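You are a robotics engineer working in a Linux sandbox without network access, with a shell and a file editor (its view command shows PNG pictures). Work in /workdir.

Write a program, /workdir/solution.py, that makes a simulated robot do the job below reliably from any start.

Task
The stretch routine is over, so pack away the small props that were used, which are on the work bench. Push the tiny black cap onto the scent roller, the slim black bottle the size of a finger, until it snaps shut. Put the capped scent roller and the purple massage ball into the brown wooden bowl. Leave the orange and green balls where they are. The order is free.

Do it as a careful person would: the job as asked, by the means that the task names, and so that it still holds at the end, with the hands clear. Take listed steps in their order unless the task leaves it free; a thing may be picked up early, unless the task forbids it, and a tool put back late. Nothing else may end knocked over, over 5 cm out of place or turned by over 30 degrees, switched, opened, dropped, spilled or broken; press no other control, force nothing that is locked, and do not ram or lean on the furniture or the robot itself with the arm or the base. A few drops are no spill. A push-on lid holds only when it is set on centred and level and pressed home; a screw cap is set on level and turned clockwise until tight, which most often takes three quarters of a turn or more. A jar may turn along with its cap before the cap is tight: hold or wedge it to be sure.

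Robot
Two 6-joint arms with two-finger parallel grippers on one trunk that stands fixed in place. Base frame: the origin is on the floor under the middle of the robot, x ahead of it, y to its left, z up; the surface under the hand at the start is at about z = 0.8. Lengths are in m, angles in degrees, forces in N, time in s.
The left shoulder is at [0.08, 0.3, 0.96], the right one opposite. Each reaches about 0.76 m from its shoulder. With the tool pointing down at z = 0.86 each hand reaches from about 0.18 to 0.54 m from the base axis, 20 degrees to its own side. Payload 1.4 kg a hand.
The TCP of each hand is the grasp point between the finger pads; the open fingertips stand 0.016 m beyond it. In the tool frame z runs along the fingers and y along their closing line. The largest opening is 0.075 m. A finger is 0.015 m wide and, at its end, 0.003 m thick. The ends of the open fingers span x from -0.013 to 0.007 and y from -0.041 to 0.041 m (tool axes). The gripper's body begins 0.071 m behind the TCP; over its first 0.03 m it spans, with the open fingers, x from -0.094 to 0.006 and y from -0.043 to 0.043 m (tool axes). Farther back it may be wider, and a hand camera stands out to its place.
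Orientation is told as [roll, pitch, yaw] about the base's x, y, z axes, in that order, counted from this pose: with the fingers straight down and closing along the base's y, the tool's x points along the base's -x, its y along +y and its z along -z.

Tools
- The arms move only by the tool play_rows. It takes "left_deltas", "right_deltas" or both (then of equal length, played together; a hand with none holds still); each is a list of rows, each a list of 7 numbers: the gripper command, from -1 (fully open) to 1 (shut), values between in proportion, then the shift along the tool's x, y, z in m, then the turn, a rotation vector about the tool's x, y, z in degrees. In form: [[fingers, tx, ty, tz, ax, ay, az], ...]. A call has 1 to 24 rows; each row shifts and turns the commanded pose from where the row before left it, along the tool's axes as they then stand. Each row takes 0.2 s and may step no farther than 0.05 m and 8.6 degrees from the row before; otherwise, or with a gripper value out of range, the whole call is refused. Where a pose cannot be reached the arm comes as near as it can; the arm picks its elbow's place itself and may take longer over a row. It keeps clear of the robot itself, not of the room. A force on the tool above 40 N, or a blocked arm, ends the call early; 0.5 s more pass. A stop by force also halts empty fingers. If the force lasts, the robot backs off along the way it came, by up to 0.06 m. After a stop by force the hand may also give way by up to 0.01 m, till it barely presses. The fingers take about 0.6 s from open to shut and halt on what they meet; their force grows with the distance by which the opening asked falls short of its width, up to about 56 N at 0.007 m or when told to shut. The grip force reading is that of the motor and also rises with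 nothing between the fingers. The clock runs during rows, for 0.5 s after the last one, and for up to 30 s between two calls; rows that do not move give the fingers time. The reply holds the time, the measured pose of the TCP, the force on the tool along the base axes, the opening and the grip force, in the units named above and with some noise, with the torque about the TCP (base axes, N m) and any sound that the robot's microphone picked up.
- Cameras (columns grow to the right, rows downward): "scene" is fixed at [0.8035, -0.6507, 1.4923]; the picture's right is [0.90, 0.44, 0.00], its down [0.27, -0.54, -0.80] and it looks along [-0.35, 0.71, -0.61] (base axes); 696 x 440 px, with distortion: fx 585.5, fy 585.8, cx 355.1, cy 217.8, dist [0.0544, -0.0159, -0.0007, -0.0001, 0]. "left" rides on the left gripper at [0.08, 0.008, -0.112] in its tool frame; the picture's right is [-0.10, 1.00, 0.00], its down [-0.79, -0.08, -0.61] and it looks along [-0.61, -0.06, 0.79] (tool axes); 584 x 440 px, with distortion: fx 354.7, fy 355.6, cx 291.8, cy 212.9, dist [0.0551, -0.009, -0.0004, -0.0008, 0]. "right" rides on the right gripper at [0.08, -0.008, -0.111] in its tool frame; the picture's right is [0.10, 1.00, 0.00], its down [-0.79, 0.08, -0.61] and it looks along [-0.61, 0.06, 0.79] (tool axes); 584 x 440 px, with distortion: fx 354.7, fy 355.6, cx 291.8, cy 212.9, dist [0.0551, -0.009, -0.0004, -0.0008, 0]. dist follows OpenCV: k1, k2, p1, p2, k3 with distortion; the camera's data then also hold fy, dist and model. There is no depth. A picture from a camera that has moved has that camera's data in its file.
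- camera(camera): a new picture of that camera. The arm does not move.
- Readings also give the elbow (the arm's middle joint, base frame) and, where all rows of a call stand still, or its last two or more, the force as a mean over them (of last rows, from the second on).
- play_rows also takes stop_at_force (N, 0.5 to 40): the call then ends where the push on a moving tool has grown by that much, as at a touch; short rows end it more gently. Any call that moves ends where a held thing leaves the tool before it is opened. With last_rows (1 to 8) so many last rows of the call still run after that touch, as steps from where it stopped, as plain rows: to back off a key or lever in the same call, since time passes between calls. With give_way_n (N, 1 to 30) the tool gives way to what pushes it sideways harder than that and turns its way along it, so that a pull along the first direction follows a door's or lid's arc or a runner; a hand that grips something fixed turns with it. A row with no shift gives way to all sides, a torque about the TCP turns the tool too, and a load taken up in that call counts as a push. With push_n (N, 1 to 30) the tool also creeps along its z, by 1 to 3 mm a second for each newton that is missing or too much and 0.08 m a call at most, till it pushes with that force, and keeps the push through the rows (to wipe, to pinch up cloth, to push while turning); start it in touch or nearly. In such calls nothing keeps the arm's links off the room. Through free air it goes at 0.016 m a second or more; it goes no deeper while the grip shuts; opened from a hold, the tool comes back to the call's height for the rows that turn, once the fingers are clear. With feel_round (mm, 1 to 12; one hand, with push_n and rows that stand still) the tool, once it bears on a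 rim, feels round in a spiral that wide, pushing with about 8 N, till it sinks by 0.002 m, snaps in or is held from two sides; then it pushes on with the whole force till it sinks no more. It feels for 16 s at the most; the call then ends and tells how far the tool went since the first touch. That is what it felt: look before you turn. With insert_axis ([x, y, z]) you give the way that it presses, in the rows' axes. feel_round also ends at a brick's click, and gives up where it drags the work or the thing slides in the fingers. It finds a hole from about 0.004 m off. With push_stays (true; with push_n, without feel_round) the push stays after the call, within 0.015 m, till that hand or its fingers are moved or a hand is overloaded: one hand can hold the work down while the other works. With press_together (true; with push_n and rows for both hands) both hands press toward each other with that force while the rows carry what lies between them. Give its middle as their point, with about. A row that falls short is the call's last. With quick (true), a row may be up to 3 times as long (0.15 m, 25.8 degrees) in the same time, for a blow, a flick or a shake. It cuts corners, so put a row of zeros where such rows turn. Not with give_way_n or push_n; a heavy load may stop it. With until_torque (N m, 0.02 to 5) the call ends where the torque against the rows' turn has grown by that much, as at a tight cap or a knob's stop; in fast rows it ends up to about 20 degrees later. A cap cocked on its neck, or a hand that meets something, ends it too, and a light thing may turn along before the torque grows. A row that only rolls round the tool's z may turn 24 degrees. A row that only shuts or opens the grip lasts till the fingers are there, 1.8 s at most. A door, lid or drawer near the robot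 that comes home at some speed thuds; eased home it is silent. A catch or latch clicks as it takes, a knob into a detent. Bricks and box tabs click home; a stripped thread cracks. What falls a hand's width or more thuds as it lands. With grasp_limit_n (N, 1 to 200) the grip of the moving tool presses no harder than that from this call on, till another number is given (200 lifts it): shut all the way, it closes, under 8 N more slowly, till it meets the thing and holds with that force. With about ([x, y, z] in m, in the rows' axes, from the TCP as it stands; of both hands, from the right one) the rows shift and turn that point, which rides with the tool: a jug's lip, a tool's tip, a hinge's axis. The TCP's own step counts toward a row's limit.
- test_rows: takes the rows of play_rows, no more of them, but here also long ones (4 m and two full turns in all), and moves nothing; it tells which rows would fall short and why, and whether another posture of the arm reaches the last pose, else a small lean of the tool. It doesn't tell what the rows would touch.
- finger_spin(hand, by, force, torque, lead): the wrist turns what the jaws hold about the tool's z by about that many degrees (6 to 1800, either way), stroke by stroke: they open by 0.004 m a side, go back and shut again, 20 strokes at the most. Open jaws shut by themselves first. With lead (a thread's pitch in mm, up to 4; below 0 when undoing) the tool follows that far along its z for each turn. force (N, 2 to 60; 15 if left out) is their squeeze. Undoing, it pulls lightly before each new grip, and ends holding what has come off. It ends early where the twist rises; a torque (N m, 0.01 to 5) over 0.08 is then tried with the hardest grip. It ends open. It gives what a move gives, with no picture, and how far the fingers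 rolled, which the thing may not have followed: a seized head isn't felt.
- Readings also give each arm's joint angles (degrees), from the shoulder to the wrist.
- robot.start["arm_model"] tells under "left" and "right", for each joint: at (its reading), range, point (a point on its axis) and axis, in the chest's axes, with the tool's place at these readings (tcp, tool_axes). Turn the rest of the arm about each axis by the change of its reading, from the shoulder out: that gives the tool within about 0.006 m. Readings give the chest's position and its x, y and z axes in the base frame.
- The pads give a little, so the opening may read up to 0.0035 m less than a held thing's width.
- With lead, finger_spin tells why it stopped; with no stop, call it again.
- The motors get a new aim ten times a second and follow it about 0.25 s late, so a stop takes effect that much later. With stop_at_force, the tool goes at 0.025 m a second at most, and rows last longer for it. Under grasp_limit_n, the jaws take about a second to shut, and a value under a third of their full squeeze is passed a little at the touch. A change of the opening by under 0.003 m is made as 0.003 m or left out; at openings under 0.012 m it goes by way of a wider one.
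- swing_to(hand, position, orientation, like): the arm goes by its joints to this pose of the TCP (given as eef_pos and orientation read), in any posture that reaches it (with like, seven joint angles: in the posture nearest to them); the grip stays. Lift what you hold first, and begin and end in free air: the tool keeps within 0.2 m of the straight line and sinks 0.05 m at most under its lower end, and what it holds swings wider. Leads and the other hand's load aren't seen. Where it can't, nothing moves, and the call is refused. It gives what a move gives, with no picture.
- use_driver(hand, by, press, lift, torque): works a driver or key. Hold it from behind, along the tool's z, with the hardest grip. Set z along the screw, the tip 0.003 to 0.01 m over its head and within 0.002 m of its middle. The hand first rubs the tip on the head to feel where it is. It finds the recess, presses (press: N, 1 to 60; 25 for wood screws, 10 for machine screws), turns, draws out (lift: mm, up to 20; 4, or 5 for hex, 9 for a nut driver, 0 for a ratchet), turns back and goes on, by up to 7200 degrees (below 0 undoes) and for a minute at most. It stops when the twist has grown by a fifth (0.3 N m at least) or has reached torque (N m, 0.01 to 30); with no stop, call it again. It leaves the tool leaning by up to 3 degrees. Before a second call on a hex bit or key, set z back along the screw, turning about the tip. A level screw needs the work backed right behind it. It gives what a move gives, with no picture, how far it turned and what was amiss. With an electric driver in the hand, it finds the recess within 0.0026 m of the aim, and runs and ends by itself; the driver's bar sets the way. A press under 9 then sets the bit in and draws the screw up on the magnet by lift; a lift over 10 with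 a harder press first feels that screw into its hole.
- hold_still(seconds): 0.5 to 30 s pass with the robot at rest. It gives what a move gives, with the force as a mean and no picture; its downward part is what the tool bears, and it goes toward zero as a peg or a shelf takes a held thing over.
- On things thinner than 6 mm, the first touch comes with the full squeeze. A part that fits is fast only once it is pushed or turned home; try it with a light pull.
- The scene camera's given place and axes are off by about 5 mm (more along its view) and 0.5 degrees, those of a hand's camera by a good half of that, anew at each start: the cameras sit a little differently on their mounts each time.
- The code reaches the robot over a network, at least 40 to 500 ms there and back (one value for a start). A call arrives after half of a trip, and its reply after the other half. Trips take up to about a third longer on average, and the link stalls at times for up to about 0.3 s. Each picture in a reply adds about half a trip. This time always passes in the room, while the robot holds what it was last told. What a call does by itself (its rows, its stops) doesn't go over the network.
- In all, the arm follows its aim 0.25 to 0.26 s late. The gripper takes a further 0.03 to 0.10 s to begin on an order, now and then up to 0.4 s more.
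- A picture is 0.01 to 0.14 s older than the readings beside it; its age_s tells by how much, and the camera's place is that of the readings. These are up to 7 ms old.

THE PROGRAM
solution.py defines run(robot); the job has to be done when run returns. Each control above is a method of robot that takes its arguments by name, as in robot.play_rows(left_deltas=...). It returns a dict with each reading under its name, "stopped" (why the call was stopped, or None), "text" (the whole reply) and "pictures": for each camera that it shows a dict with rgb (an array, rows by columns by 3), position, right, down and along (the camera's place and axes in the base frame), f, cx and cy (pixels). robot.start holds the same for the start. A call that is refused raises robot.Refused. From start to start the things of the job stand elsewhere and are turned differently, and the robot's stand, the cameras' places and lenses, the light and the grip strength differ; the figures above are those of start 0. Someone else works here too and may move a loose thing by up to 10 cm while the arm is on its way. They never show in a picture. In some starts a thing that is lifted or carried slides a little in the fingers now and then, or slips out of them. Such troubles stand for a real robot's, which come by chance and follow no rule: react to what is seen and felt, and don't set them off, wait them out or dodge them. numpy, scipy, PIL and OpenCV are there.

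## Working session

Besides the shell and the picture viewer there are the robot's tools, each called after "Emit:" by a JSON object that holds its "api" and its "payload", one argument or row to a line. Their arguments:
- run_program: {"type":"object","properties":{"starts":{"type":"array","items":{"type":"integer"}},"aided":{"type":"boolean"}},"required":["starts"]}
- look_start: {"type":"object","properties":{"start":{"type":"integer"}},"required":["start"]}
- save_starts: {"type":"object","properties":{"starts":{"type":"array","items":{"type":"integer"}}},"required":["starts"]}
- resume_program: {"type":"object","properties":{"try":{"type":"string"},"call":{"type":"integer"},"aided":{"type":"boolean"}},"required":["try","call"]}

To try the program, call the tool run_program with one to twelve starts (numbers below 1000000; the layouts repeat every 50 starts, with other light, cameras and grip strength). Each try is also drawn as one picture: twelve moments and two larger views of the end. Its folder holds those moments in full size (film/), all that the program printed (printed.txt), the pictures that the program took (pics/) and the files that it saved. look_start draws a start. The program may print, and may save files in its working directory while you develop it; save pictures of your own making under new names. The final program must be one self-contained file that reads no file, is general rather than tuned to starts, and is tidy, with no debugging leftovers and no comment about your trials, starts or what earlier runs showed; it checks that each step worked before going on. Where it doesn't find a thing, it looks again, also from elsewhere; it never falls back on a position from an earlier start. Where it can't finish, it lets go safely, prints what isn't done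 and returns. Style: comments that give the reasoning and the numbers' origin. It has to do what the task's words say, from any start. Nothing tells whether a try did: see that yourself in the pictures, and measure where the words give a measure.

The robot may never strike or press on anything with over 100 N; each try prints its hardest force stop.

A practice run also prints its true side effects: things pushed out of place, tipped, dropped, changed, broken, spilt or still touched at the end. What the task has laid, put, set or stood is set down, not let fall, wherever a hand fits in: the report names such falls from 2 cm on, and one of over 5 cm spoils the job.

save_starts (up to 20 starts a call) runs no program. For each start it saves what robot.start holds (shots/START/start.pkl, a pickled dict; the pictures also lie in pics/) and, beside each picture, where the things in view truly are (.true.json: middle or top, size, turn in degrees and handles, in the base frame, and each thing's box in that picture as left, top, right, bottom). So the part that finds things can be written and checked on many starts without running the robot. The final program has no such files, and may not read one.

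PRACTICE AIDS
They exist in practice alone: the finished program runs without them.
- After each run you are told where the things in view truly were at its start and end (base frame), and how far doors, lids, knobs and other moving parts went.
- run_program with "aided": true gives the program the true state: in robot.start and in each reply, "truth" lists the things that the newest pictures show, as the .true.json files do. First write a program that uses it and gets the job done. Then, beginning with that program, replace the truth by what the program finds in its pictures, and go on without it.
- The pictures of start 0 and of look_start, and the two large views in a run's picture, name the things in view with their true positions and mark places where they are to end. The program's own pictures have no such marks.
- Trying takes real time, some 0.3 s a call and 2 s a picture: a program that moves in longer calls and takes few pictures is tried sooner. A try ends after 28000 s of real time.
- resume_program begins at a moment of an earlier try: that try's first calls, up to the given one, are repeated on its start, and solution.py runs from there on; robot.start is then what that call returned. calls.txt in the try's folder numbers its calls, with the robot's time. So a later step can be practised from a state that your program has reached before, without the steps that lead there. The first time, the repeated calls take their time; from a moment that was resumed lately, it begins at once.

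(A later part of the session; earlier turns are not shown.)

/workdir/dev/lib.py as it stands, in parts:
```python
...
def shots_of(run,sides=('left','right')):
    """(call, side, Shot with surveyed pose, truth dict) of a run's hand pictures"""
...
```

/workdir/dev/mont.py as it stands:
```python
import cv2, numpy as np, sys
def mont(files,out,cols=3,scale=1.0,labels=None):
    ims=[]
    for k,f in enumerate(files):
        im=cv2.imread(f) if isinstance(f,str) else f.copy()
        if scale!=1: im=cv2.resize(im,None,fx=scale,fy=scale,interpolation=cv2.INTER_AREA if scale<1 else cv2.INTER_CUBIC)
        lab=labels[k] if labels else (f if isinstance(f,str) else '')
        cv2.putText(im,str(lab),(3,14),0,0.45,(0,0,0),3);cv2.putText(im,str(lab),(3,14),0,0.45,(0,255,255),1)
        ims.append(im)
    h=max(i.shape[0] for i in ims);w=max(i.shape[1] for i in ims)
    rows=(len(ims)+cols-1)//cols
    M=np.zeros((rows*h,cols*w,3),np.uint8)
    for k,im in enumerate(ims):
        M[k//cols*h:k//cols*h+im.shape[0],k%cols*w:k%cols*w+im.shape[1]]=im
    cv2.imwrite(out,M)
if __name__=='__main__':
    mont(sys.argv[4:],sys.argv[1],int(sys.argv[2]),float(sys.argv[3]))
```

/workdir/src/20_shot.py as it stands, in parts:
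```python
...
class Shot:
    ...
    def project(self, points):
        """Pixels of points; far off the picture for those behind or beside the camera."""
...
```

```bash
cd /workdir && cat src/55_plan.py src/60_arm.py
```

```text
# ---------------------------------------------------------------- room for the hand

class Relief:
    """A height map of all that stands on the bench."""

    CELL = 0.002
    MARGINS = np.array([0.0, 0.004, 0.01, 0.02])
    CELLS = grid(np.arange(*SEARCH_X, CELL), np.arange(*SEARCH_Y, CELL), 0.0)
    CLUTTER_HEIGHT = 0.066      # the timer with its keys, the tallest thing near the props

    def __init__(self, things, shots):
        # Clutter is where some shot shows a foreign colour and none shows the bare bench.
        self.bare, foreign = np.zeros((2,) + self.CELLS.shape[:2], bool)
        for shot in shots:
            pixels = shot.project(self.CELLS)
            self.bare |= sample(shot.bench, pixels) > 0
            foreign |= sample(shot.foreign, pixels) > 0
        clutter = cv2.morphologyEx((foreign & ~self.bare).astype(np.uint8), cv2.MORPH_OPEN,
                                   np.ones((5, 5), np.uint8))
        heights = (clutter * self.CLUTTER_HEIGHT).astype(np.float32)
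        for thing in things:
            heights = np.maximum(heights, self._heights_of(thing), dtype=np.float32)
        self.layers = np.stack([cv2.dilate(heights, cv2.getStructuringElement(
            cv2.MORPH_ELLIPSE, (1 + 2 * round(margin / self.CELL),) * 2))
            for margin in self.MARGINS], axis=-1)

    def _heights_of(self, thing):
        offsets = (self.CELLS - thing.centre) * [1, 1, 0]
        half = thing.kind.length / 2 + NECK.length * (thing.kind is ROLLER)
        if not thing.stands:
            along = offsets @ thing.axis
            across = np.linalg.norm(offsets - along[..., None] * thing.axis, axis=-1)
            return ((np.abs(along) < half) & (across < ROD_RADIUS)) * (
                thing.centre[2] - BENCH_Z + ROD_RADIUS)
        radius = np.linalg.norm(offsets, axis=-1)
        if thing.kind is BOWL:
            return np.interp(radius, *BOWL_INSIDE) * (radius < BOWL.radius)
        if thing.kind is BALL:
            half = np.sqrt(np.maximum(BALL.radius ** 2 - radius ** 2, 0.0))
        return (radius < thing.kind.radius) * (thing.centre[2] - BENCH_Z + half)

    def intrusion(self, positions, axes, points):
        """For each pose and margin, how far the tool's points lie under the widened relief."""
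        world = positions[:, None] + points @ axes.transpose(0, 2, 1)
        index = np.round((world - self.CELLS[0, 0])[..., :2] / self.CELL).astype(int)
        index = np.clip(index, 0, np.array(self.bare.shape) - 1)
        return (self.layers[index[..., 0], index[..., 1]] - (world[..., 2:] - BENCH_Z)).max(axis=1)

    def crowding(self, positions, axes, points):
        """What it costs to bring the points so near to things; endless where they might touch."""
        depths = self.intrusion(positions, axes, points)
        near = np.clip(depths[:, 2:] + 0.6 * self.MARGINS[2:], 0.0, 0.02) @ [150.0, 50.0]
        return np.where(depths[:, 1] < -0.001, near, np.inf)


def cheapest(costs, extra):
    """The index where costs plus extra(indices) is least, and that sum.

    The extra is dear to work out, so it is only asked for while it could still matter.
    """
    best, least = None, np.inf
    order = np.argsort(costs)
    for batch in np.array_split(order, 1 + len(order) // 200):
        if not costs[batch[0]] < least:
            break
        totals = costs[batch] + extra(batch)
        if totals.min() < least:
            best, least = batch[totals.argmin()], totals.min()
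    return best, least


def spins(count):
    """Turns about z that divide the circle."""
    return Rotation.from_rotvec(np.outer(circle(count), UP)).as_matrix()


Plan = namedtuple("Plan", "position axes cost")
Grasp = namedtuple("Grasp", "position axes cost width")


def cost_of(plan):
    return plan.cost if plan else np.inf


def open_gap(width):
    """The opening with which to come down on a thing: a centimetre of room on either side."""
    return min(width + 0.02, FULL_GAP)


def release_gap(width):
    return min(width + 0.01, FULL_GAP)


def grasps(thing):
    """All ways to take a thing with a level closing line, without regard to reach or room.

    They come in groups that need the same opening.
    """
    width = 2 * thing.kind.radius
    # Each hold: headings, the point taken, its place in the tool, a cost and the width met.
    if thing.kind is BALL:
        holds = [(circle(24), thing.centre, [-0.005, 0.0, -0.001], 0.0, width)]
    elif thing.stands:
        # Near its top, which keeps the camera off the bench and the cap's rim free. The
        # very tips serve only where the arm is too short for a fuller hold.
        point = at_height(thing.centre, thing.kind.length - (0.007 if thing.kind is CAP else 0.009))
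        holds = [(circle(24), point, [-0.001, 0.0, depth], cost, width)
                 for depth, cost in ((0.009, 0.0), (0.013, 4.0))]
    else:
        # Fingers that come askew turn a lying rod into line as they close.
        headings = np.arctan2(thing.axis[1], thing.axis[0]) + circle(2)
        holds = [(headings + skew, thing.centre + 0.003 * thing.axis, [0.0, 0.0, 0.0125],
                  8 * skew ** 2, width / np.cos(skew) + 0.016 * abs(np.tan(skew)))
                 for skew in np.radians([0, -20, 20, -40, 40])]
    tips = section_corners(FINGER_SECTIONS[0], width, 1)
    for headings, point, pad, cost, width in holds:
        axes = np.array([attitude(heading, pitch) for heading in headings
                         for pitch in np.radians(np.arange(-50, 61, 5))])
        positions = point - axes @ pad
        positions[:, 2] = np.maximum(positions[:, 2],
                                     BENCH_Z + 0.0015 - (axes[:, 2] @ tips.T).min(axis=1))
        yield positions, axes, cost, width


def plan_grasp(arm, relief, thing, onward):
    """The best grasp, or None; `onward` tells what a thing so held costs at the next step."""
    best = None
    for positions, axes, cost, width in grasps(thing):
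        costs = (cost + arm.strain(positions, axes)
                 + relief.crowding(positions, axes, hand_points(width, open_gap(width))))
        for k in np.argsort(costs):
            if not costs[k] < cost_of(best):
                break
            total = costs[k] + onward(thing.squared(axes[k, :, 1]).seen_from(positions[k], axes[k]))
            if total < cost_of(best):
                best = Grasp(positions[k], axes[k], total, width)
    return best


def upright(held, axes):
    """The tool's axes, turned the least that makes the held rod stand."""
    axis = axes @ held.axis
    about = np.cross(axis, UP) + 1e-9 * axes[:, 1]
    return turn(unit(about) * np.arccos(np.clip(axis[2], -1, 1))) @ axes


def plan_stand(arm, relief, held, feet):
    """The best pose that holds a rod upright with its foot at one of `feet`."""
    axes = np.tile(spins(24) @ upright(held, TOOL_DOWN), (len(feet), 1, 1))
    positions = np.repeat(feet, 24, axis=0) - axes @ held.foot
    points = hand_points(open_gap(2 * ROD_RADIUS))
    k, cost = cheapest(arm.strain(positions, axes),
                       lambda batch: relief.crowding(positions[batch], axes[batch], points))
    return None if k is None else Plan(positions[k], axes[k], cost)


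def plan_lay(arm, relief, held, spots):
    """The best pose that lays the held thing down over one of `spots`, with the least fall."""
    leans = [attitude(arm.heading(spots[0]) + np.radians(aside), np.radians(pitch))
             for aside in (0, -25, 25, -55, 55, -90, 90, 180)
             for pitch in range(10 * bool(aside), 61, 10)]
    attitudes = (np.array(leans)[:, None] @ spins(18)).reshape(-1, 3, 3)
    axes = np.tile(attitudes, (len(spots), 1, 1))
    positions = np.repeat(spots, len(attitudes), axis=0) - axes @ held.centre
    positions[:, 2] += relief.intrusion(positions, axes, held.surface())[:, 0]
    # Where the hand does not fit in, the thing is let go a little higher.
    positions = np.vstack([positions + UP * lift for lift in (0.0, 0.008, 0.016, 0.028)])
    axes = np.tile(axes, (4, 1, 1))
    heights = (positions + axes @ held.centre)[:, 2]
    falls = heights - heights.min()
    costs = arm.strain(positions, axes) + np.where(falls < 0.04, (falls / 0.007) ** 2, np.inf)
    points = hand_points(release_gap(2 * held.kind.radius))
    k, cost = cheapest(costs, lambda batch: relief.crowding(positions[batch], axes[batch], points))
    trace('   lay fall', None if k is None else falls[k], cost)  # DEV
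    return None if k is None else Plan(positions[k], axes[k], cost)


def spots_in(bowl):
    return bowl.centre + np.vstack([np.zeros(3)]
                                   + [r * level(circle(8)) for r in (0.018, 0.035, 0.05)])


# ---------------------------------------------------------------- moving an arm

class Arm:
    """One arm, moved in true coordinates."""

    # Measured on these arms: friction leaves each joint this far short of its command, and
    # farther for each metre of lever with which it lifts the hand. A joint gives this many
    # N m for each radian that the command lies beyond it.
    LAG = np.radians([0.17, 0.55, 0.3, 0.3, 0.2, 0.25])
    LIFTING_LAG = np.radians(0.6)
    STIFFNESS = np.array([80.0, 80.0, 80.0, 10.0, 10.0, 10.0])

    def __init__(self, robot, side):
        self.robot, self.side = robot, side
        self.reply = robot.start
        self.chain = Chain(robot.start["arm_model"][side], robot.start["chest position"])
        self.base = self.chain.points[0]
        self.survey = Survey(self.chain, robot.start["pictures"][side])
        self.command = self.chain.home_position, self.chain.home_axes
        self.opening = FULL_GAP
        self.held = None        # in tool axes
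        self.seen = None        # what its camera has shown since it last moved
        self._take_in(robot.start["pictures"][side])

    @property
    def gap(self):
        return self.reply[f"{self.side}_finger_gap"]

    @property
    def holds(self):
        return self.held is not None and self.gap > self.held.kind.radius

    @property
    def push(self):
        """The upward force on the tool."""
        return self.reply.get(f"{self.side}_mean force",
                              self.reply[f"{self.side}_contact_force"])[2]

    @property
    def joints(self):
        """The joint readings, refined by the position reading, which is rounded less."""
        q = np.radians(self.reply[f"{self.side}_joint angles"])[Chain.JOINTS]
        position, _, jacobian = self.chain.forward(q)
        shift = jacobian[:3]
        miss = self.reply[f"{self.side}_eef_pos"] - position
        return q + shift.T @ np.linalg.solve(shift @ shift.T + 0.004 * np.eye(3), miss)

    def pose_at(self, q):
        position, axes = self.survey.tool_pose(q)
        return position + self.slack, self.twist @ axes

    @property
    def pose(self):
        return self.pose_at(self.joints)

    def _take_in(self, picture):
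        self.shot = self.survey.add(picture, self.gap)
        # What the picture shows beyond the arm's model is backlash, which stays for a while.
        position, axes = self.survey.tool_in(self.shot)
        modelled, modelled_axes = self.survey.tool_pose(self.joints)
        self.slack, self.twist = position - modelled, axes @ modelled_axes.T
        return self.shot

    def look(self):
        return self._take_in(self.robot.camera(camera=self.side)["pictures"][self.side])

    def viewpoints(self):
        """The latest shots that were taken from different places."""
        shots = []
        for shot in reversed(self.survey.shots):
            if all(np.linalg.norm(shot.origin - other.origin) > 0.03 for other in shots):
                shots.append(shot)
        return shots[:8]

    def heading(self, point):
        return np.arctan2(point[1] - self.base[1], point[0] - self.base[0])

    def joints_for(self, position, axes):
        return self.survey.joints_for(position - self.slack, self.twist.T @ axes)

    def strain(self, positions, axes):
        """How awkward poses are: 1 for a lean of 35 degrees or the like, endless out of reach."""
        q, reached = self.joints_for(positions, axes)
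        lifted, can_lift = self.joints_for(positions + 0.05 * UP - 0.01 * axes[..., 2], axes)
        lean = np.degrees(np.arccos(np.clip(-axes[..., 2, 2], -1, 1)))
        sideways, roll = np.degrees(q[..., 4]) - 90, np.degrees(q[..., 5])
        bend = np.degrees(np.minimum(q, lifted)[..., 2] - self.chain.straight_elbow)
        costs = ((lean / 35) ** 2 + (sideways / 30) ** 2 + (roll / 80) ** 2
                 + (np.maximum(40 - bend, 0) / 10) ** 2)
        return np.where(reached & can_lift, costs, np.inf)

    def play(self, commands, **options):
        """Command these joint angles, a row each."""
        poses = [self.chain.forward(q)[:2] for q in commands]
        grip = float(np.clip(1 - 2 * self.opening / FULL_GAP, -1, 1))
        rows = []
        position, axes = self.command
        for goal, goal_axes in poses:
            parts = 1 + int(max(np.linalg.norm(goal - position) / 0.048,
                                np.linalg.norm(rotvec(axes.T @ goal_axes)) / np.radians(8.4)))
            for left in range(parts, 0, -1):
                # The robot keeps four decimals of a row; rounding alike keeps us in step.
                row = np.round(np.r_[(goal - position) @ axes,
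                                     np.degrees(rotvec(axes.T @ goal_axes))] / left, 4)
                position, axes = position + axes @ row[:3], axes @ turn(np.radians(row[3:]))
                rows.append([grip, *row.tolist()])
        self.command, self.seen = (position, axes), None
        for first in range(0, len(rows), 24):
            self.reply = self.robot.play_rows(**{f"{self.side}_deltas": rows[first:first + 24]},
                                              **options)
            if self.reply["stopped"]:
                self.command = self.chain.forward(self.joints)[:2]
                raise Setback(f"the {self.side} arm stopped: {self.reply['stopped']}")

    def follow(self, goals):
        """Lead the joints through these readings, each command ahead by its lag and sag."""
        weight = BALL_WEIGHT if self.held and self.held.kind is BALL else 0.0
        at = command = self.joints
        commands = []
        for q in goals:
            lever, way = self.chain.forward(q)[2][2], np.sign(q - at)
            lag = self.LAG + self.LIFTING_LAG * np.maximum(way * lever, 0.0)
            moving = np.abs(q - at) > 0.3 * self.LAG
            command = np.where(moving, q + way * lag, command)
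            at = np.where(moving, q, at)
            commands.append(np.clip(command + weight * lever / self.STIFFNESS,
                                    self.chain.low, self.chain.high))
        self.play(commands + commands[-1:])

    def move(self, *waypoints, speed=0.05):
        """Go in straight lines through (position, axes) waypoints, at most `speed` m a second.

        The move is eased in and out, as the soft arm would swing past a sudden stop.
        """
        poses = [self.pose, *waypoints]
        legs = [(b[0] - a[0], rotvec(a[1].T @ b[1])) for a, b in itertools.pairwise(poses)]
        ends = np.cumsum([0.0] + [max(np.linalg.norm(shift), 0.25 * np.linalg.norm(swing), 1e-6)
                                  for shift, swing in legs])
        times = np.linspace(0, 1, 5 + int(1.5 * ends[-1] / (ROW_TIME * speed)))[1:]
        goals = []
        for at in np.interp(ends[-1] * times ** 2 * (3 - 2 * times), ends, range(len(ends))):
            k = min(int(at), len(legs) - 1)
            goals.append(self.joints_for(poses[k][0] + (at - k) * legs[k][0],
                                         poses[k][1] @ turn((at - k) * legs[k][1]))[0])
        self.follow(goals)
        trace('   moved', ((self.pose[0] - poses[-1][0]) * 1e3).round(1), 'q', np.degrees(self.joints).round(), 'F', self.push)  # DEV

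    def rise(self, by, speed=0.05):
        """Go straight up, and once more if the arm sticks well short of that."""
        position, axes = self.pose
        self.move((position + by * UP, axes), speed=speed)
        short = position[2] + by - self.pose[0][2]
        if short > 0.005:
            self.move((position + (by + short) * UP, axes), speed=speed)

    def set_gap(self, opening, **options):
        self.opening = opening
        self.play([self.chain.inverse(*self.command)[0]] * 2, **options)
```

```bash
cd /workdir && cat src/70_job.py
```

```text
# ---------------------------------------------------------------- the job

class Job:
    """Decides each step from what was last seen, so that any mishap only costs another round."""

    MIDDLE = np.array([0.46, -0.09, BENCH_Z])   # within easy reach of both arms

    def __init__(self, robot):
        self.robot = robot
        self.arms = [Arm(robot, side) for side in ("left", "right")]
        self.parked = set()
        self.rods = [CAP, ROLLER]
        self.things = {}
        self.packed = set()
        self.front = 0.5    # the bench surely reaches this near to the robot
        self.notice_scene(robot.start["pictures"]["scene"])

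    # -- seeing

    def in_bowl(self, thing):
        return BOWL in self.things and flat_distance(thing.centre, self.things[BOWL].centre) < 0.065

    def notice(self, shot):
        """Note where a shot shows the things that no hand holds, and return those."""
        held = [arm.held.kind for arm in self.arms if arm.held]
        seen = {BOWL: find_bowl(shot, self.things.get(BOWL)),
                BALL: None if BALL in held else find_ball(shot)}
        loose = [kind for kind in self.rods if kind not in held]
        for kind in loose:
            if kind in self.things:
                rod, on_edges = fit_rod(shot, self.things[kind], reaches=(10, 6, 3, 2, 2))
                trace('   track', kind.name, round(on_edges, 2))  # DEV
                if on_edges > 0.65:
                    seen[kind] = rod
        if not all(kind in seen for kind in loose):
            seen = find_rods(shot, loose) | seen
        seen = {kind: thing for kind, thing in seen.items() if thing}
        self.things |= seen
        trace_seen(seen)  # DEV
        return seen

    def notice_scene(self, picture=None):
        self.scene = Shot(picture or self.robot.camera(camera="scene")["pictures"]["scene"])
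        for arm in self.arms:
            position, axes = arm.pose
            self.scene.hide(position + 1.1 * hand_points(arm.gap) @ axes.T)
        return self.notice(self.scene)

    def look(self, arm):
        if arm.seen is None:
            shot = arm.look()
            if arm.held:
                self.check_hold(arm)
            arm.seen = self.notice(shot)
            # The rug before the bench has the wood's colour, but under a thing there is bench.
            self.front = min([self.front] + [thing.centre[0] for thing in arm.seen.values()])
        return arm.seen

    def view(self, arm, point, aside=0.0):
        """Look at a point from above and before it, with the hand `aside` to its left."""
        heading, distance = arm.heading(point), flat_distance(point, arm.base)
        # The camera looks 38 degrees ahead of the fingers; leaning them gains reach.
        pitch = np.interp(distance, [0.5, 0.8], np.radians([0, 25]))
        radius = np.interp(distance, [0.3, 0.5, 0.8], [0.22, 0.41, 0.53])
        position = at_height(arm.base + radius * level(heading + aside / distance), 0.14)
        self.travel(arm, position, attitude(heading + aside / distance, pitch),
                    None if arm.held else FULL_GAP)
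        return self.look(arm)

    def locate(self, arm, kind):
        """Measure a thing with this arm's camera, searching for it if need be."""
        trace('locate', arm.side, kind.name)  # DEV

        def in_view():
            # A held thing blocks the middle of the picture.
            for aside in [0.09, -0.09] if arm.held else [0.0, 0.1, -0.1]:
                if kind in self.things and kind in self.view(arm, self.things[kind].centre, aside):
                    return True
                self.notice_scene()
                if kind not in self.things:
                    break
            return False

        if in_view():
            return self.things[kind]
        likely = self.things.pop(kind).centre if kind in self.things else self.MIDDLE
        unseen = grid(np.arange(0.3, 0.85, 0.02), np.arange(-0.4, 0.4, 0.02), 0.0).reshape(-1, 3)
        unseen = unseen[flat_distance(unseen, arm.base) < 0.78]
        for _ in range(20):
            if not len(unseen):
                break
            spot = unseen[flat_distance(unseen, likely).argmin()]
            if kind in self.view(arm, spot) and in_view():
                return self.things[kind]
            bare = sample(arm.shot.bench, arm.shot.project(unseen[:, None] + 0.015 * level(circle(4))))
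            near = np.linalg.norm(unseen - arm.shot.origin, axis=1) < 0.42
            unseen = unseen[~(bare.all(axis=1) & near) & (flat_distance(unseen, spot) > 0.045)]
        self.things.pop(kind, None)
        raise Setback(f"the {kind.name} is nowhere to be seen")

    def check_hold(self, arm):
        """Follow a held thing as it slides or swivels between the fingers."""
        kind = arm.held.kind
        if not arm.holds:
            raise Setback(f"the {kind.name} slipped out")
        position, axes = arm.pose
        before = after = arm.held.carried_to(position, axes)
        if kind is BALL:
            # Its distance from the camera is vague, so only a shift across the view counts.
            ball = find_ball(arm.shot, (position, axes)) or before
            view = unit(ball.centre - arm.shot.origin)
            if np.linalg.norm(np.cross(ball.centre - before.centre, view)) > 0.004:
                after = ball
        else:
            freedom = np.zeros((3, 6))
            freedom[:2, :3] = 0.005 * before.axis, 0.001 * np.cross(before.axis, axes[:, 1])
            freedom[2, 3:] = 0.05 * axes[:, 1]
            rod, on_edges = fit_rod(arm.shot, before, freedom, (24, 16, 10, 6, 3, 2, 2))
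            if on_edges > max(0.85, fit_rod(arm.shot, before, 0.1 * freedom)[1] + 0.12):
                after = rod
        if after is not before: trace('  SLID', (after.seen_from(position, axes).centre - arm.held.centre) * 1e3)  # DEV
        arm.held = after.seen_from(position, axes)
        trace_held(arm)  # DEV
        if kind is CAP and np.linalg.norm(after.centre - before.centre) > 0.003:
            raise Setback("the cap slid in the fingers")

    # -- moving

    def relief(self, arm, *without):
        held = [other.held.kind for other in self.arms if other.held]
        return Relief([thing for kind, thing in self.things.items()
                       if kind not in (*without, *held)], arm.viewpoints())

    def other(self, arm):
        return self.arms[arm is self.arms[0]]

    def nearest_arm(self, *kinds):
        places = [self.things[kind].centre for kind in kinds if kind in self.things]
        return min(self.arms, key=lambda arm: flat_distance(places or self.MIDDLE, arm.base).max())

    def park(self, arm):
        if arm not in self.parked:
            outward = 0.5 * np.sign(arm.base[1])
            self._go(arm, at_height(arm.base + 0.28 * level(outward), 0.15),
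                     attitude(outward, 0.0), FULL_GAP)
            self.parked.add(arm)

    def travel(self, arm, position, axes, opening=None):
        self.park(self.other(arm))
        self.parked.discard(arm)
        self._go(arm, position, axes, opening)

    def _go(self, arm, position, axes, opening):
        """Rise, swing over by the joints and come straight down on a pose.

        An empty hand stays above all props; a load is carried no higher than it must be.
        """
        start, start_axes = arm.pose
        first, last = arm.joints, arm.joints_for(position, axes)[0]
        steps = 2 + int(max(flat_distance(start, position) / 0.02,
                            np.abs(last - first).max() / 0.1))
        positions, attitudes = (np.array(column) for column in zip(
            *[arm.pose_at(q) for q in np.linspace(first, last, steps)]))
        points = hand_points(arm.gap)
        if arm.held:
            points = np.vstack([points, arm.held.surface()])
        needed = positions[:, 2] + 0.022 + self.relief(arm).intrusion(positions, attitudes,
                                                                      points)[:, -1]
        if not arm.held and flat_distance(start, position) > 0.03:
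            needed = np.maximum(needed, BENCH_Z + 0.085 - (attitudes[:, 2] @ points.T).min(axis=1))
        # Start to climb early, as the arm cuts corners.
        apart = flat_distance(positions[:, None], positions)
        positions[:, 2] = np.maximum(positions[:, 2],
                                     (needed - np.maximum(apart - 0.02, 0.0)).max(axis=1))
        if positions[0, 2] > start[2] + 0.003:
            arm.rise(positions[0, 2] - start[2], speed=0.07)
        if opening is not None:
            arm.opening = opening
        arm.move(*zip(positions[1:], attitudes[1:]), speed=0.16 if arm.held else 0.22)
        if np.linalg.norm(positions[-1] - position) > 0.003:
            arm.move((position, axes), speed=0.07)

    def approach(self, arm, kind, planner, heights):
        """Come down to the pose that `planner` finds at a thing, by way of these heights over it.

        The thing is measured anew before each step down. If it has been moved, all starts
        over. Returns the plan as last corrected, or None if the planner has none.
        """
        seen = self.look(arm)
        for attempt in range(5):
            thing = seen.get(kind) or self.locate(arm, kind)
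            plan = planner(thing)
            trace('approach', arm.side, kind.name, plan and (plan.position * 1e3, plan.cost))  # DEV
            if not plan:
                return None
            self.travel(arm, plan.position + UP * heights[0], plan.axes,
                        None if arm.held else open_gap(plan.width))
            for height in heights[1:]:
                seen = self.look(arm)
                # From over the bowl the load may hide it, so two looks from aside must do.
                now = seen.get(kind, thing if kind is BOWL and attempt else None)
                if (not now or flat_distance(now.centre, thing.centre) > 0.008
                        or now.axis @ thing.axis < 0.95):
                    break
                position = plan.position + now.centre - thing.centre
                arm.move((position + UP * height, plan.axes), speed=0.04)
            else:
                return plan._replace(position=position)
        raise Setback(f"the {kind.name} was not where it had seemed to be")

    # -- handling

    def pick(self, arm, kind, onward=lambda held: 0.0):
        """Take hold of a thing. False if this arm has no grasp that suits `onward`."""
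        def planner(thing):
            return plan_grasp(arm, self.relief(arm, kind), thing, onward)

        grasp = self.approach(arm, kind, planner, (0.07 if kind is BALL else 0.04, 0.006, 0.0))
        if not grasp:
            return False
        # The cap must not slip under the push; the others only have their weight to bear.
        arm.set_gap(grasp.width + 0.005)
        arm.set_gap(0.0, grasp_limit_n=45 if kind is CAP else 30)
        trace('closed', arm.gap)  # DEV
        if not 1.5 * kind.radius < arm.gap < 2 * kind.radius + 0.003:
            raise Setback(f"the fingers missed the {kind.name}")
        thing = self.things[kind].squared(grasp.axes[:, 1])
        shot = arm.look()
        if kind is not BALL:
            thing = fit_rod(shot, thing)[0]
        arm.held = thing.seen_from(*arm.pose)
        trace('held', arm.held.centre * 1e3, arm.held.axis)  # DEV
        trace_held(arm)  # DEV
        return True

    def let_go(self, arm):
        """Open the fingers a little and lift them straight off."""
        if arm.held:
            self.things[arm.held.kind] = arm.held.carried_to(*arm.pose)
            trace_held(arm)  # DEV
        arm.held = None
        arm.set_gap(release_gap(max(arm.gap, 2 * ROD_RADIUS)))
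        position, axes = arm.pose
        lowest = position[2] + (hand_points(arm.gap) @ axes[2]).min()
        arm.rise(max(BENCH_Z + 0.085 - lowest, 0.0))

    def free_spots(self, arm, kind):
        """Bare spots of bench, the best first: near the middle, roomy and in easy reach."""
        relief = self.relief(arm, kind)
        bare = relief.bare | (sample(self.scene.bench, self.scene.project(Relief.CELLS)) > 0)
        bare = cv2.morphologyEx(bare.astype(np.uint8), cv2.MORPH_CLOSE, np.ones((15, 15)))
        room = cv2.distanceTransform(bare * (relief.layers[..., 0] == 0), cv2.DIST_L2, 3)
        spots, room = Relief.CELLS[::10, ::10], room[::10, ::10] * Relief.CELL
        good = (room > 0.045) & (spots[..., 0] > self.front)
        costs = (flat_distance(spots, self.MIDDLE) + 2 * np.maximum(0.1 - room, 0.0)
                 + 5 * np.maximum(flat_distance(spots, arm.base) - 0.46, 0.0))
        if not good.any():
            raise Setback("there is no bare spot on the bench")
        return spots[good][np.argsort(costs[good])]

    def set_down(self, arm, spot):
        """Put the held thing on a spot of the bench, upright if it is a rod that can be stood."""
        relief = self.relief(arm)
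        standing = arm.held.kind is not BALL and plan_stand(arm, relief, arm.held, [spot])
        plan = standing or plan_lay(arm, relief, arm.held, [spot])
        if not plan:
            raise Setback(f"there is no room to set the {arm.held.kind.name} down")
        self.travel(arm, plan.position + 0.016 * UP, plan.axes)
        for height in (0.004, -0.001):
            self.look(arm)
            axes = upright(arm.held, plan.axes) if standing else plan.axes
            lowest = (arm.held.surface() @ axes[2]).min()
            arm.move((at_height(arm.pose[0], height - lowest), axes), speed=0.03)
        self.look(arm)  # DEV
        self.let_go(arm)

    def restand(self, kind, spot):
        """Stand a thing on a spot. A rod that no hand can raise from where it lies is laid there."""
        trace('restand', kind.name, spot)  # DEV
        arm = self.nearest_arm(kind)
        relief = self.relief(arm, kind)
        raised = kind is not BALL and self.pick(
            arm, kind, lambda held: cost_of(plan_stand(arm, relief, held, [spot])))
        if not (raised or self.pick(arm, kind)):
            raise Setback(f"the {kind.name} is out of reach")
        self.set_down(arm, spot)

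    def free_hands(self):
        for arm in self.arms:
            if arm.holds:
                self.set_down(arm, self.free_spots(arm, arm.held.kind)[0])
            elif arm.opening == 0:
                self.let_go(arm)

    def grasp_for_bowl(self, held):
        """A rod can only be laid flat if it is held across the fingers."""
        return 0.0 if held.kind is BALL else 20 * held.axis[2] ** 2

    def handover_spot(self, arm, kind):
        """A spot from which the other arm can take a thing to the bowl."""
        taker, relief = self.other(arm), self.relief(arm, kind)
        spots = self.free_spots(arm, kind)[:40:2]
        costs = [cost_of(plan_grasp(taker, relief, Thing.standing(kind, spot), self.grasp_for_bowl))
                 + 0.1 * rank + (cost_of(plan_stand(arm, relief, arm.held, [spot]))
                                 if arm.held else 0.0)
                 for rank, spot in enumerate(spots)]
        trace('handover', np.array(costs), spots[np.argmin(costs)])  # DEV
        return spots[np.argmin(costs)]

    # -- capping

    def cap_roller(self):
        """Cap the roller, or else take one step that makes that possible."""
        arm = self.nearest_arm(CAP, ROLLER)
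        roller, cap = self.locate(arm, ROLLER), self.locate(arm, CAP)
        relief = self.relief(arm, CAP, ROLLER)

        def push_cost(held):
            # The soft wrist pushes straight only while the cap is right under it, which is
            # at a lean of 10 degrees. At much more it would flick the roller away.
            lean = np.degrees(np.arctan2(-held.axis[0], -held.axis[2]))
            if abs(lean - 10) > 11:
                return np.inf
            # A centimetre of reach is kept in hand for what the next pictures may correct.
            top = self.things[ROLLER].top
            return ((lean - 10) / 10) ** 2 + cost_of(
                plan_stand(arm, relief, held, [top + 0.01 * level(arm.heading(top))]))

        in_hand = Thing(CAP, [0.0, 0.0, 0.012], UP @ attitude(0.0, np.radians(15)))
        if not roller.stands or push_cost(in_hand) > 5:
            self.restand(ROLLER, self.free_spots(arm, ROLLER)[0])
        elif not (cap.stands and self.pick(arm, CAP, push_cost)):
            self.restand(CAP, self.free_spots(arm, CAP)[0])
        elif any(self.seat_cap(arm) and self.press_cap(arm) for _ in range(5)):
            self.set_down(arm, self.handover_spot(arm, CAPPED))
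        else:
            raise Setback("the cap would not go on")

    def seat_cap(self, arm):
        """Lower the held cap over the roller's neck. False if it came to rest on top of it."""
        def planner(roller):
            return roller.stands and plan_stand(arm, self.relief(arm, ROLLER), arm.held,
                                                [roller.top])

        def off():
            roller = self.look(arm).get(ROLLER)
            miss = roller and arm.held.carried_to(*arm.pose).foot - roller.top
            trace('  off', roller and miss * 1e3)  # DEV
            return miss

        def aim(height, speed):
            axes = upright(arm.held, plan.axes)
            arm.move((self.things[ROLLER].top + UP * height - axes @ arm.held.foot, axes),
                     speed=speed)

        hover = NECK.length + 0.004
        plan = self.approach(arm, ROLLER, planner, (0.025, hover))
        if not plan:
            raise Setback("the roller cannot be capped where it is")
        for _ in range(5):
            miss = off()
            if miss is None or np.linalg.norm(miss[:2]) > 0.008:
                return False
            if np.linalg.norm(miss[:2]) < 0.0008:
                break
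            aim(hover, 0.02)
        for height in (0.004, 0.0):
            aim(height, 0.01)
            miss = off()
            if miss is None or np.linalg.norm(miss[:2]) > 0.008:
                break
            if miss[2] < 0.0035:
                return True
        arm.rise(0.012)
        return False

    def press_cap(self, arm):
        """Push the seated cap home; True if the roller then hangs from it."""
        rest = arm.joints
        seat, axes, jacobian = arm.chain.forward(rest)
        sink = (jacobian[:3] + np.cross(jacobian[3:].T, axes @ arm.held.foot).T)[2]
        for force in range(4, 37, 4):
            arm.play([rest - force * sink / arm.STIFFNESS] * 3)
            trace('  press', force, arm.push, (arm.chain.forward(arm.joints)[0] - arm.chain.forward(rest)[0]) * 1e3, tr('roller cap')[2:], tr('scent roller')[2:3])  # DEV
            # A hand that wanders is tipping the roller, which would shoot out under more force.
            if ("snap" in str(arm.reply.get("heard"))
                    or flat_distance(arm.chain.forward(arm.joints)[0], seat) > 0.0045):
                break
        arm.play([rest - part * force * sink / arm.STIFFNESS for part in (0.75, 0.5, 0.25, 0, 0)])
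        self.look(arm)  # DEV
        arm.rise(0.014, speed=0.03)
        shot = arm.look()
        cap = arm.held.carried_to(*arm.pose)
        capped = Thing(CAPPED, cap.centre - cap.axis * ROLLER.length / 2, cap.axis)
        capped, hanging = fit_rod(shot, capped, np.diag([0.002] * 3 + [0.03] * 3))
        _, standing = fit_rod(shot, self.things[ROLLER])
        trace('  lifted', hanging, standing, tr('roller cap'), tr('scent roller'))  # DEV
        if hanging < 0.4 or standing > hanging:
            return False
        arm.held = capped.seen_from(*arm.pose)
        self.rods = [CAPPED]
        self.things = {kind: self.things[kind] for kind in (BALL, BOWL) if kind in self.things}
        self.things[CAPPED] = capped
        return True

    # -- packing

    def pack(self, kind):
        """Put a thing into the bowl, or else bring it to where the bowl's arm can take it."""
        arm = self.nearest_arm(BOWL)
        self.locate(arm, BOWL)

        def planner(bowl):
            return plan_lay(arm, self.relief(arm), arm.held, spots_in(bowl))

        if not self.in_bowl(self.locate(arm, kind)):
            if not self.pick(arm, kind, self.grasp_for_bowl):
                self.restand(kind, self.handover_spot(self.other(arm), kind))
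                return
            if not self.approach(arm, BOWL, planner, (0.07, 0.0)):
                raise Setback("the bowl is out of reach")
            self.look(arm)
            self.let_go(arm)
            # Were the thing outside the bowl, this would show it; inside, the wall may hide it.
            self.locate(arm, BOWL)
        if self.in_bowl(self.things[kind]):
            self.packed.add(kind)

    def left_to_do(self):
        return [kind for kind in (self.rods[0], BALL) if kind not in self.packed]

    def work_on(self, kind):
        self.free_hands()
        if kind is CAP:
            self.cap_roller()
        else:
            self.pack(kind)

    def withdraw(self):
        self.free_hands()
        for arm in self.arms:
            self.park(arm)


def run(robot):
    job = Job(robot)

    def attempt(step, *arguments):
        try:
            step(*arguments)
            return True
        except (Setback, robot.Refused) as trouble:
            trace('SETBACK', trouble)  # DEV
            print(f"Setback: {trouble}.")
            return False

    setbacks = Counter()
    for _ in range(30):
        to_do = [kind for kind in job.left_to_do() if setbacks[kind] < 6]
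        trace('ROUND', [kind.name for kind in to_do])  # DEV
        if not to_do:
            break
        # The ball goes in last, where it is out of the hand's way, unless the rest is stuck.
        kind = min(to_do, key=lambda kind: setbacks[kind] // 3)
        setbacks[kind] += not attempt(job.work_on, kind)
    if not any(attempt(job.withdraw) for _ in range(3)):
        for arm in job.arms:
            attempt(job.let_go, arm)
    for kind in job.left_to_do():
        print("Not done: the scent roller is neither capped nor in the bowl." if kind is CAP
              else f"Not done: the {kind.name} is not in the bowl.")
```

```bash
cd /workdir && cat dev/wrap.py dev/x_lay.py dev/lib.py dev/v.sh
```

```text
import pickle as _pk, traceback as _tb
np.set_printoptions(precision=2,suppress=True,linewidth=200)
_LOG=[];_F=[None];_ST={}
def trace(*a):
    if _F[0]: print('[%d %.0fs]'%(len(_LOG)-1,_ST.get('clock',0)),*a,file=_F[0]);_F[0].flush()
def true(n):
    l=[t for t in _ST.get('truth') or [] if t['name']==n]
    return l[0] if l else None
def tr(n):
    t=true(n); return (n[-6:],t['centre'],t.get('tilt'),t.get('foot_top_z')) if t else ''
trace2=lambda *a:None
def _tc(kind):
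    if kind is BALL:
        l=[t for t in _ST.get('truth') or [] if t['name']=='massage ball' and t['centre'][0]<0.83];t=l[0] if l else None
    else: t=true({CAP:'roller cap',ROLLER:'scent roller',CAPPED:'scent roller',BOWL:'ball bowl'}[kind])
    return t
def trace_seen(seen):
    trace('  seen',*['%s%s%s e%s;'%(k.name.split()[0],'' if t.stands else ' LYING',(t.centre[:2]*1e3).round(),((t.centre-_tc(k)['centre'])[:2]*1e3).round() if _tc(k) else '') for k,t in seen.items()])
def trace_held(arm):
    t=_tc(arm.held.kind);c=arm.held.carried_to(*arm.pose)
    if t: trace('  HELD true-est',((t['centre']-c.centre)*1e3).round(1),'tilt',t.get('tilt'),round(np.degrees(np.arccos(min(1,abs(c.axis[2]))))),'z',t.get('foot_top_z'),'gap',arm.gap,'tied',arm.survey.is_tied(arm.shot))
class _Proxy:
    def __init__(s,r):
        s.r=r;s.start=r.start;s.Refused=r.Refused;_LOG.append(dict(name='start',k={},r=r.start));_ST.update(truth=r.start.get('truth'))
    def __getattr__(s,n):
        def f(**k):
            r=getattr(s.r,n)(**k);_LOG.append(dict(name=n,k=k,r=r))
            _ST['truth']=r.get('truth');_ST['clock']=r.get('clock',_ST.get('clock',0))
            odd=[l for l in r['text'].split('\n') if not l.startswith(('clock','left_','right_','chest','taken','left joints allow','right joints allow'))]
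            if odd or r['stopped']: trace('  REPLY',r['stopped'],odd)
            return r
        return f
_P={};_ti=Arm._take_in
def _ti2(a,p):
    s=_ti(a,p);_P[len(_LOG)-1]=(s.origin,s.axes,*a.survey.tool_in(s),a.gap);return s
Arm._take_in=_ti2
_run=run
def run(robot):
    _LOG.clear();_P.clear();_ST.clear();_F[0]=open('log.txt','w')
    try: _run(_Proxy(robot))
    except Exception:
        trace(_tb.format_exc()); print('CRASH')
    finally: _pk.dump(_LOG,open('log.pkl','wb'));_pk.dump(_P,open('poses.pkl','wb'))


def run(robot):
    job = Job(robot)
    arm = job.arms[1]
    for kind, spot, hd in ((ROLLER, [0.50, -0.28], 0.0), (CAP, [0.44, -0.19], 0.0)):
        job.locate(arm, kind)
        job.pick(arm, kind, lambda held: 30 * held.axis[2] ** 2)
        relief = job.relief(arm)
        plan = plan_lay(arm, relief, arm.held, [at_height(spot, 0)])
        job.travel(arm, plan.position + 0.004 * UP, plan.axes)
        job.look(arm)
        job.let_go(arm)
    job.view(arm, job.things[CAP].centre)
    c = np.array(true('roller cap')['centre'])
    for h in (0.07, 0.035):
      for hd in (-100, -50, 0, 50, 100):
        job.travel(arm, c + UP * h, attitude(np.radians(hd) + arm.heading(c), 0.0), 0.034)
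        job.look(arm)
        trace('T', true('roller cap'), true('scent roller'))
    job.notice_scene()
import glob,pickle,json,sys,time
for _f in sorted(glob.glob('/workdir/src/*.py')): exec(compile(open(_f).read(),_f,'exec'))
trace=trace2=trace_seen=trace_held=lambda *a:None
tr=lambda n:""
np.set_printoptions(precision=2,suppress=True,linewidth=160)
from mont import mont
def load(run): return pickle.load(open(glob.glob(f'/workdir/runs/{run}/log.pkl')[0],'rb'))
def start(i): return pickle.load(open(f'/workdir/shots/{i}/start.pkl','rb'))
def truth(i):
    d={}
    for t in json.load(open(f'/workdir/shots/{i}/pics/000_scene.true.json'))['things']: d.setdefault(t['name'],np.array(t['centre']))
    return d
class Replay:
    """feeds a logged run's replies back, whatever is asked"""
    class Refused(Exception): pass
    class End(BaseException): pass
    def __init__(s,run,upto=10**9): s.L=load(run);s.start=s.L[0]['r'];s.k=0;s.upto=upto
    def __getattr__(s,n):
        def f(**k):
            s.k+=1
            if s.k>=len(s.L) or s.k>s.upto or s.L[s.k]['name']!=n: raise Replay.End()
            return s.L[s.k]['r']
        return f
def job_at(run,upto):
    """a Job that has seen the run's pictures up to this call"""
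    r=Replay(run);j=Job(r)
    for c in r.L[1:upto+1]:
        for a in j.arms:
            if a.side+'_deltas' in c['k']: a.reply=c['r']
            if c['k'].get('camera')==a.side: a._take_in(c['r']['pictures'][a.side]);j.notice(a.shot)
    return j
def show_relief(r,out='/tmp/m.png',extra=()):
    im=cv2.applyColorMap(np.clip(r.layers[...,0]/.07*255,0,255).astype(np.uint8),cv2.COLORMAP_JET);im[r.bare&(r.layers[...,0]==0)]=200
    mont([im[::-1,::-1].copy()]+list(extra),out,3,1)
import os
def shots_of(run,sides=('left','right')):
    """(call, side, Shot with surveyed pose, truth dict) of a run's hand pictures"""
    L=load(run);f=f'/workdir/runs/{run}/poses.pkl'
    if not os.path.exists(f):
        r=Replay(run);P={}
        for side in ('left','right'):
            a=Arm(r,side)
            for k,c in enumerate(L):
                if side+'_deltas' in c['k']: a.reply=c['r']
                if c['k'].get('camera')==side:
                    s=a._take_in(c['r']['pictures'][side]);P[k]=(s.origin,s.axes,*a.survey.tool_in(s),a.gap)
        pickle.dump(P,open(f,'wb'))
    P=pickle.load(open(f,'rb'));first={s:Shot(L[0]['r']['pictures'][s]) for s in sides};T={}
    for k,c in enumerate(L):
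        for t in (c['r'].get('truth') or []):
            if t['name']!='massage ball' or t['centre'][0]<.78: T[t['name']]=np.array(t['centre']) if 'centre' in t else None
        side=c['k'].get('camera')
        if side in sides and k in P:
            s=Shot(c['r']['pictures'][side],first[side]);s.origin,s.axes=P[k][:2];draw_own_hand(s,*P[k][2:]);s.tool=P[k][2:]
            yield k,side,s,dict(T)
#!/bin/bash
# v.sh run [grep -v pattern]
grep -vE "${2:-track|moved|seen}" /workdir/runs/$1/log.txt | sed -E 's/ +/ /g; s/np.float64//g; s/array//g; s/([0-9]\.[0-9]{4})[0-9]+/\1/g' | cut -c1-${3:-170}
```

```bash
cd /workdir && dev/v.sh 015_start0 "track|moved" 260 | tail -32; cat dev/mont.py
```

```text
[23 44s] approach right cap (([ 444.13, -124.14, 819.02]), (15.1637))
[26 51s] seen cap[ 451. -120.] e[ 1. -0.]; bowl[618. 141.] e[-3. -4.];
[28 54s] seen cap[ 450. -121.] e[ 0. -1.]; bowl[624. 154.] e[3. 9.];
[31 59s] closed 0.0129
[32 59s] held [ 1.64 -0.03 10.62] [-0.77 -0. -0.64]
[32 59s] HELD true-est [-0.3 0.7 0.5] tilt 0 0 z [0.8, 0.821] gap 0.0129 tied True
[32 59s] lay fall 0.0051 0.8244
[36 67s] HELD true-est [ 0.1 0.7 -0.4] tilt 50 50 z [0.803, 0.831] gap 0.0129 tied True
[36 67s] seen scent LYING[ 504. -280.] e[ 1. -4.];
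[36 67s] HELD true-est [ 0.1 0.7 -0.4] tilt 50 50 z [0.803, 0.831] gap 0.0129 tied True
[40 75s] seen cap LYING[ 439. -187.] e[-6. -4.];
[43 82s] seen cap LYING[ 446. -184.] e[ 1. -1.];
[43 82s] T {'name': 'roller cap', 'centre': [0.445, -0.183, 0.807], 'size': [0.014, 0.014, 0.021], 'yaw': -70.0, 'tilt': 90, 'foot_top_z': [0.797, 0.816]} {'name': 'scent roller', 'centre': [0.503, -0.276, 0.807], 'size': [0.014, 0.014, 0.048], 'yaw': 163.0, '
[45 86s] seen cap LYING[ 445. -184.] e[ 0. -1.];
[45 86s] T {'name': 'roller cap', 'centre': [0.445, -0.183, 0.807], 'size': [0.014, 0.014, 0.021], 'yaw': -70.0, 'tilt': 90, 'foot_top_z': [0.797, 0.816]} {'name': 'scent roller', 'centre': [0.503, -0.276, 0.807], 'size': [0.014, 0.014, 0.048], 'yaw': 163.0, '
[47 90s] seen cap LYING[ 445. -184.] e[ 0. -1.]; scent LYING[ 504. -280.] e[ 1. -4.];
[47 90s] T {'name': 'roller cap', 'centre': [0.445, -0.183, 0.807], 'size': [0.014, 0.014, 0.021], 'yaw': -70.0, 'tilt': 90, 'foot_top_z': [0.797, 0.816]} {'name': 'scent roller', 'centre': [0.503, -0.276, 0.807], 'size': [0.014, 0.014, 0.048], 'yaw': 163.0, '
[49 93s] seen cap LYING[ 445. -184.] e[ 0. -1.]; purple[337. 81.] e[-2. 8.];
[49 93s] T {'name': 'roller cap', 'centre': [0.445, -0.183, 0.807], 'size': [0.014, 0.014, 0.021], 'yaw': -70.0, 'tilt': 90, 'foot_top_z': [0.797, 0.816]} {'name': 'scent roller', 'centre': [0.503, -0.276, 0.807], 'size': [0.014, 0.014, 0.048], 'yaw': 163.0, '
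[51 97s] seen cap LYING[ 445. -183.] e[ 0. -0.];
[51 97s] T {'name': 'roller cap', 'centre': [0.445, -0.183, 0.807], 'size': [0.014, 0.014, 0.021], 'yaw': -70.0, 'tilt': 90, 'foot_top_z': [0.797, 0.816]} {'name': 'scent roller', 'centre': [0.503, -0.276, 0.807], 'size': [0.014, 0.014, 0.048], 'yaw': 163.0, '
[55 109s] seen cap LYING[ 446. -184.] e[ 1. -1.];
[55 109s] T {'name': 'roller cap', 'centre': [0.445, -0.183, 0.807], 'size': [0.014, 0.014, 0.021], 'yaw': -70.0, 'tilt': 90, 'foot_top_z': [0.797, 0.816]} {'name': 'scent roller', 'centre': [0.503, -0.276, 0.807], 'size': [0.014, 0.014, 0.048], 'yaw': 163.0, 
[59 116s] seen cap LYING[ 445. -184.] e[ 0. -1.];
[59 116s] T {'name': 'roller cap', 'centre': [0.445, -0.183, 0.807], 'size': [0.014, 0.014, 0.021], 'yaw': -70.0, 'tilt': 90, 'foot_top_z': [0.797, 0.816]} {'name': 'scent roller', 'centre': [0.503, -0.276, 0.807], 'size': [0.014, 0.014, 0.048], 'yaw': 163.0, 
[63 123s] seen cap LYING[ 445. -184.] e[ 0. -1.]; scent LYING[ 504. -279.] e[ 1. -3.];
[63 123s] T {'name': 'roller cap', 'centre': [0.445, -0.183, 0.807], 'size': [0.014, 0.014, 0.021], 'yaw': -70.0, 'tilt': 90, 'foot_top_z': [0.797, 0.816]} {'name': 'scent roller', 'centre': [0.503, -0.276, 0.807], 'size': [0.014, 0.014, 0.048], 'yaw': 163.0, 
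[67 130s] seen purple[337. 83.] e[-2. 10.]; cap LYING[ 445. -184.] e[ 0. -1.]; scent LYING[ 503. -279.] e[ 0. -3.];
[67 130s] T {'name': 'roller cap', 'centre': [0.445, -0.183, 0.807], 'size': [0.014, 0.014, 0.021], 'yaw': -70.0, 'tilt': 90, 'foot_top_z': [0.797, 0.816]} {'name': 'scent roller', 'centre': [0.503, -0.276, 0.807], 'size': [0.014, 0.014, 0.048], 'yaw': 163.0, 
[71 136s] seen cap LYING[ 445. -184.] e[ 0. -1.];
[71 136s] T {'name': 'roller cap', 'centre': [0.445, -0.183, 0.807], 'size': [0.014, 0.014, 0.021], 'yaw': -70.0, 'tilt': 90, 'foot_top_z': [0.797, 0.816]} {'name': 'scent roller', 'centre': [0.503, -0.276, 0.807], 'size': [0.014, 0.014, 0.048], 'yaw': 163.0, 
[72 136s] seen bowl[627. 150.] e[6. 5.]; cap LYING[ 449. -179.] e[4. 4.];
import cv2, numpy as np, sys
def mont(files,out,cols=3,scale=1.0,labels=None):
    ims=[]
    for k,f in enumerate(files):
        im=cv2.imread(f) if isinstance(f,str) else f.copy()
        if scale!=1: im=cv2.resize(im,None,fx=scale,fy=scale,interpolation=cv2.INTER_AREA if scale<1 else cv2.INTER_CUBIC)
        lab=labels[k] if labels else (f if isinstance(f,str) else '')
        cv2.putText(im,str(lab),(3,14),0,0.45,(0,0,0),3);cv2.putText(im,str(lab),(3,14),0,0.45,(0,255,255),1)
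        ims.append(im)
    h=max(i.shape[0] for i in ims);w=max(i.shape[1] for i in ims)
    rows=(len(ims)+cols-1)//cols
    M=np.zeros((rows*h,cols*w,3),np.uint8)
    for k,im in enumerate(ims):
        M[k//cols*h:k//cols*h+im.shape[0],k%cols*w:k%cols*w+im.shape[1]]=im
    cv2.imwrite(out,M)
if __name__=='__main__':
    mont(sys.argv[4:],sys.argv[1],int(sys.argv[2]),float(sys.argv[3]))
```

```bash
cd /workdir/dev && cat > t22.py <<'EOF'
from lib import *
ims=[];labs=[]
for run in ('015_start0','015_start6'):
    for k,side,s,T in shots_of(run,('right',)):
        c=T['roller cap']
        if c[2]>0.808: continue
        p=s.project(c)
        if not (0<p[0]<584 and 0<p[1]<440): continue
        r=int(0.022*s.focal/np.linalg.norm(c-s.origin))
        im=cv2.getRectSubPix(s.rgb[...,::-1].copy(),(2*r,2*r),tuple(map(float,p)))
        im=(255*(im/255.)**0.6).astype(np.uint8)
        ims.append(cv2.resize(im,(200,200),interpolation=cv2.INTER_CUBIC));labs.append(run[-1]+':'+str(k))
mont(ims,'/tmp/m.png',6,1,labs)
EOF
python3 t22.py
```

```text
(no output)
```

View /tmp/m.png

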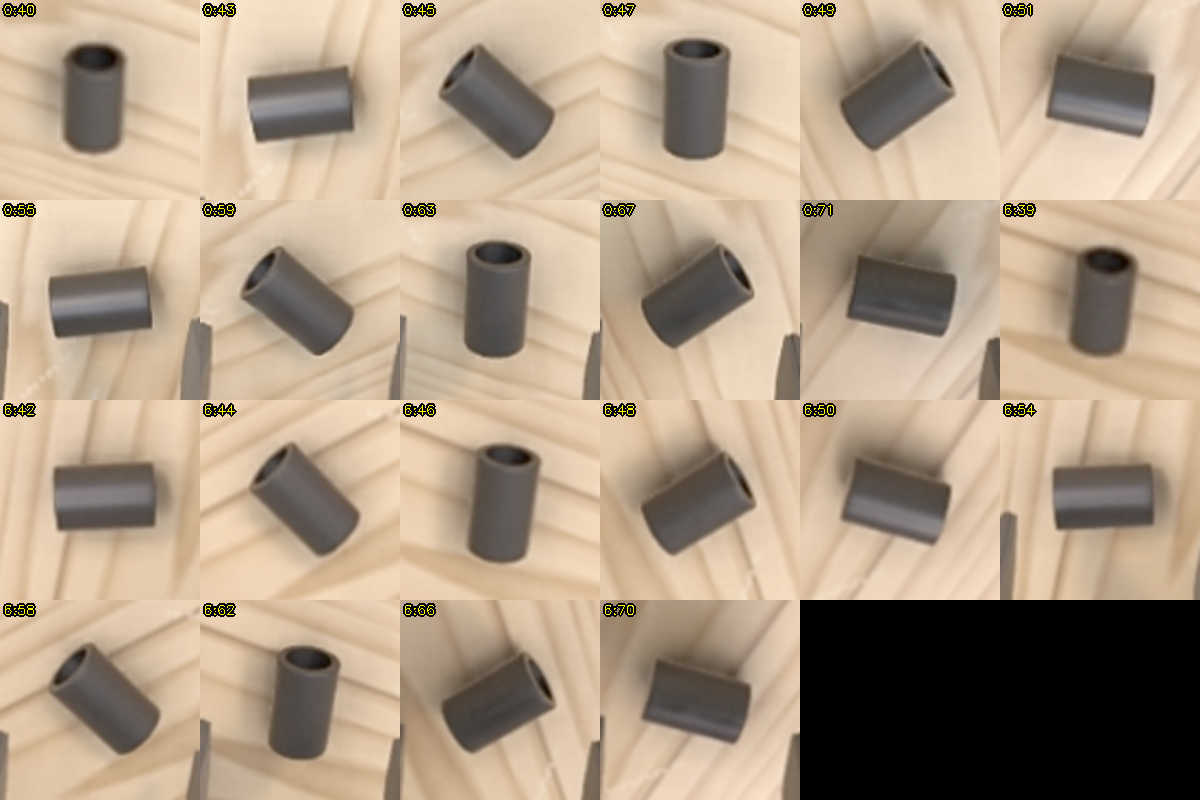

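```bash
cd /workdir/dev && cat > t22.py <<'EOF'
from lib import *
ims=[];labs=[]
for run in ('015_start0','015_start6','014_start0'):
    for k,side,s,T in shots_of(run,('right',)):
      for n,R in (('scent roller',.035),('roller cap',.022)):
        c=T[n]
        if (c[2]>0.808)==(n=='scent roller'): continue
        if n=='roller cap' and k%2: continue
        p=s.project(c)
        if not (0<p[0]<584 and 0<p[1]<440): continue
        r=int(R*s.focal/np.linalg.norm(c-s.origin))
        im=cv2.getRectSubPix(s.rgb[...,::-1].copy(),(2*r,2*r),tuple(map(float,p)))
        im=(255*(im/255.)**0.8).astype(np.uint8)
        ims.append(cv2.resize(im,(170,170),interpolation=cv2.INTER_CUBIC));labs.append(run[2]+run[-1]+':'+str(k))
mont(ims,'/tmp/m.png',8,1,labs)
EOF
python3 t22.py
```

```text
(no output)
```

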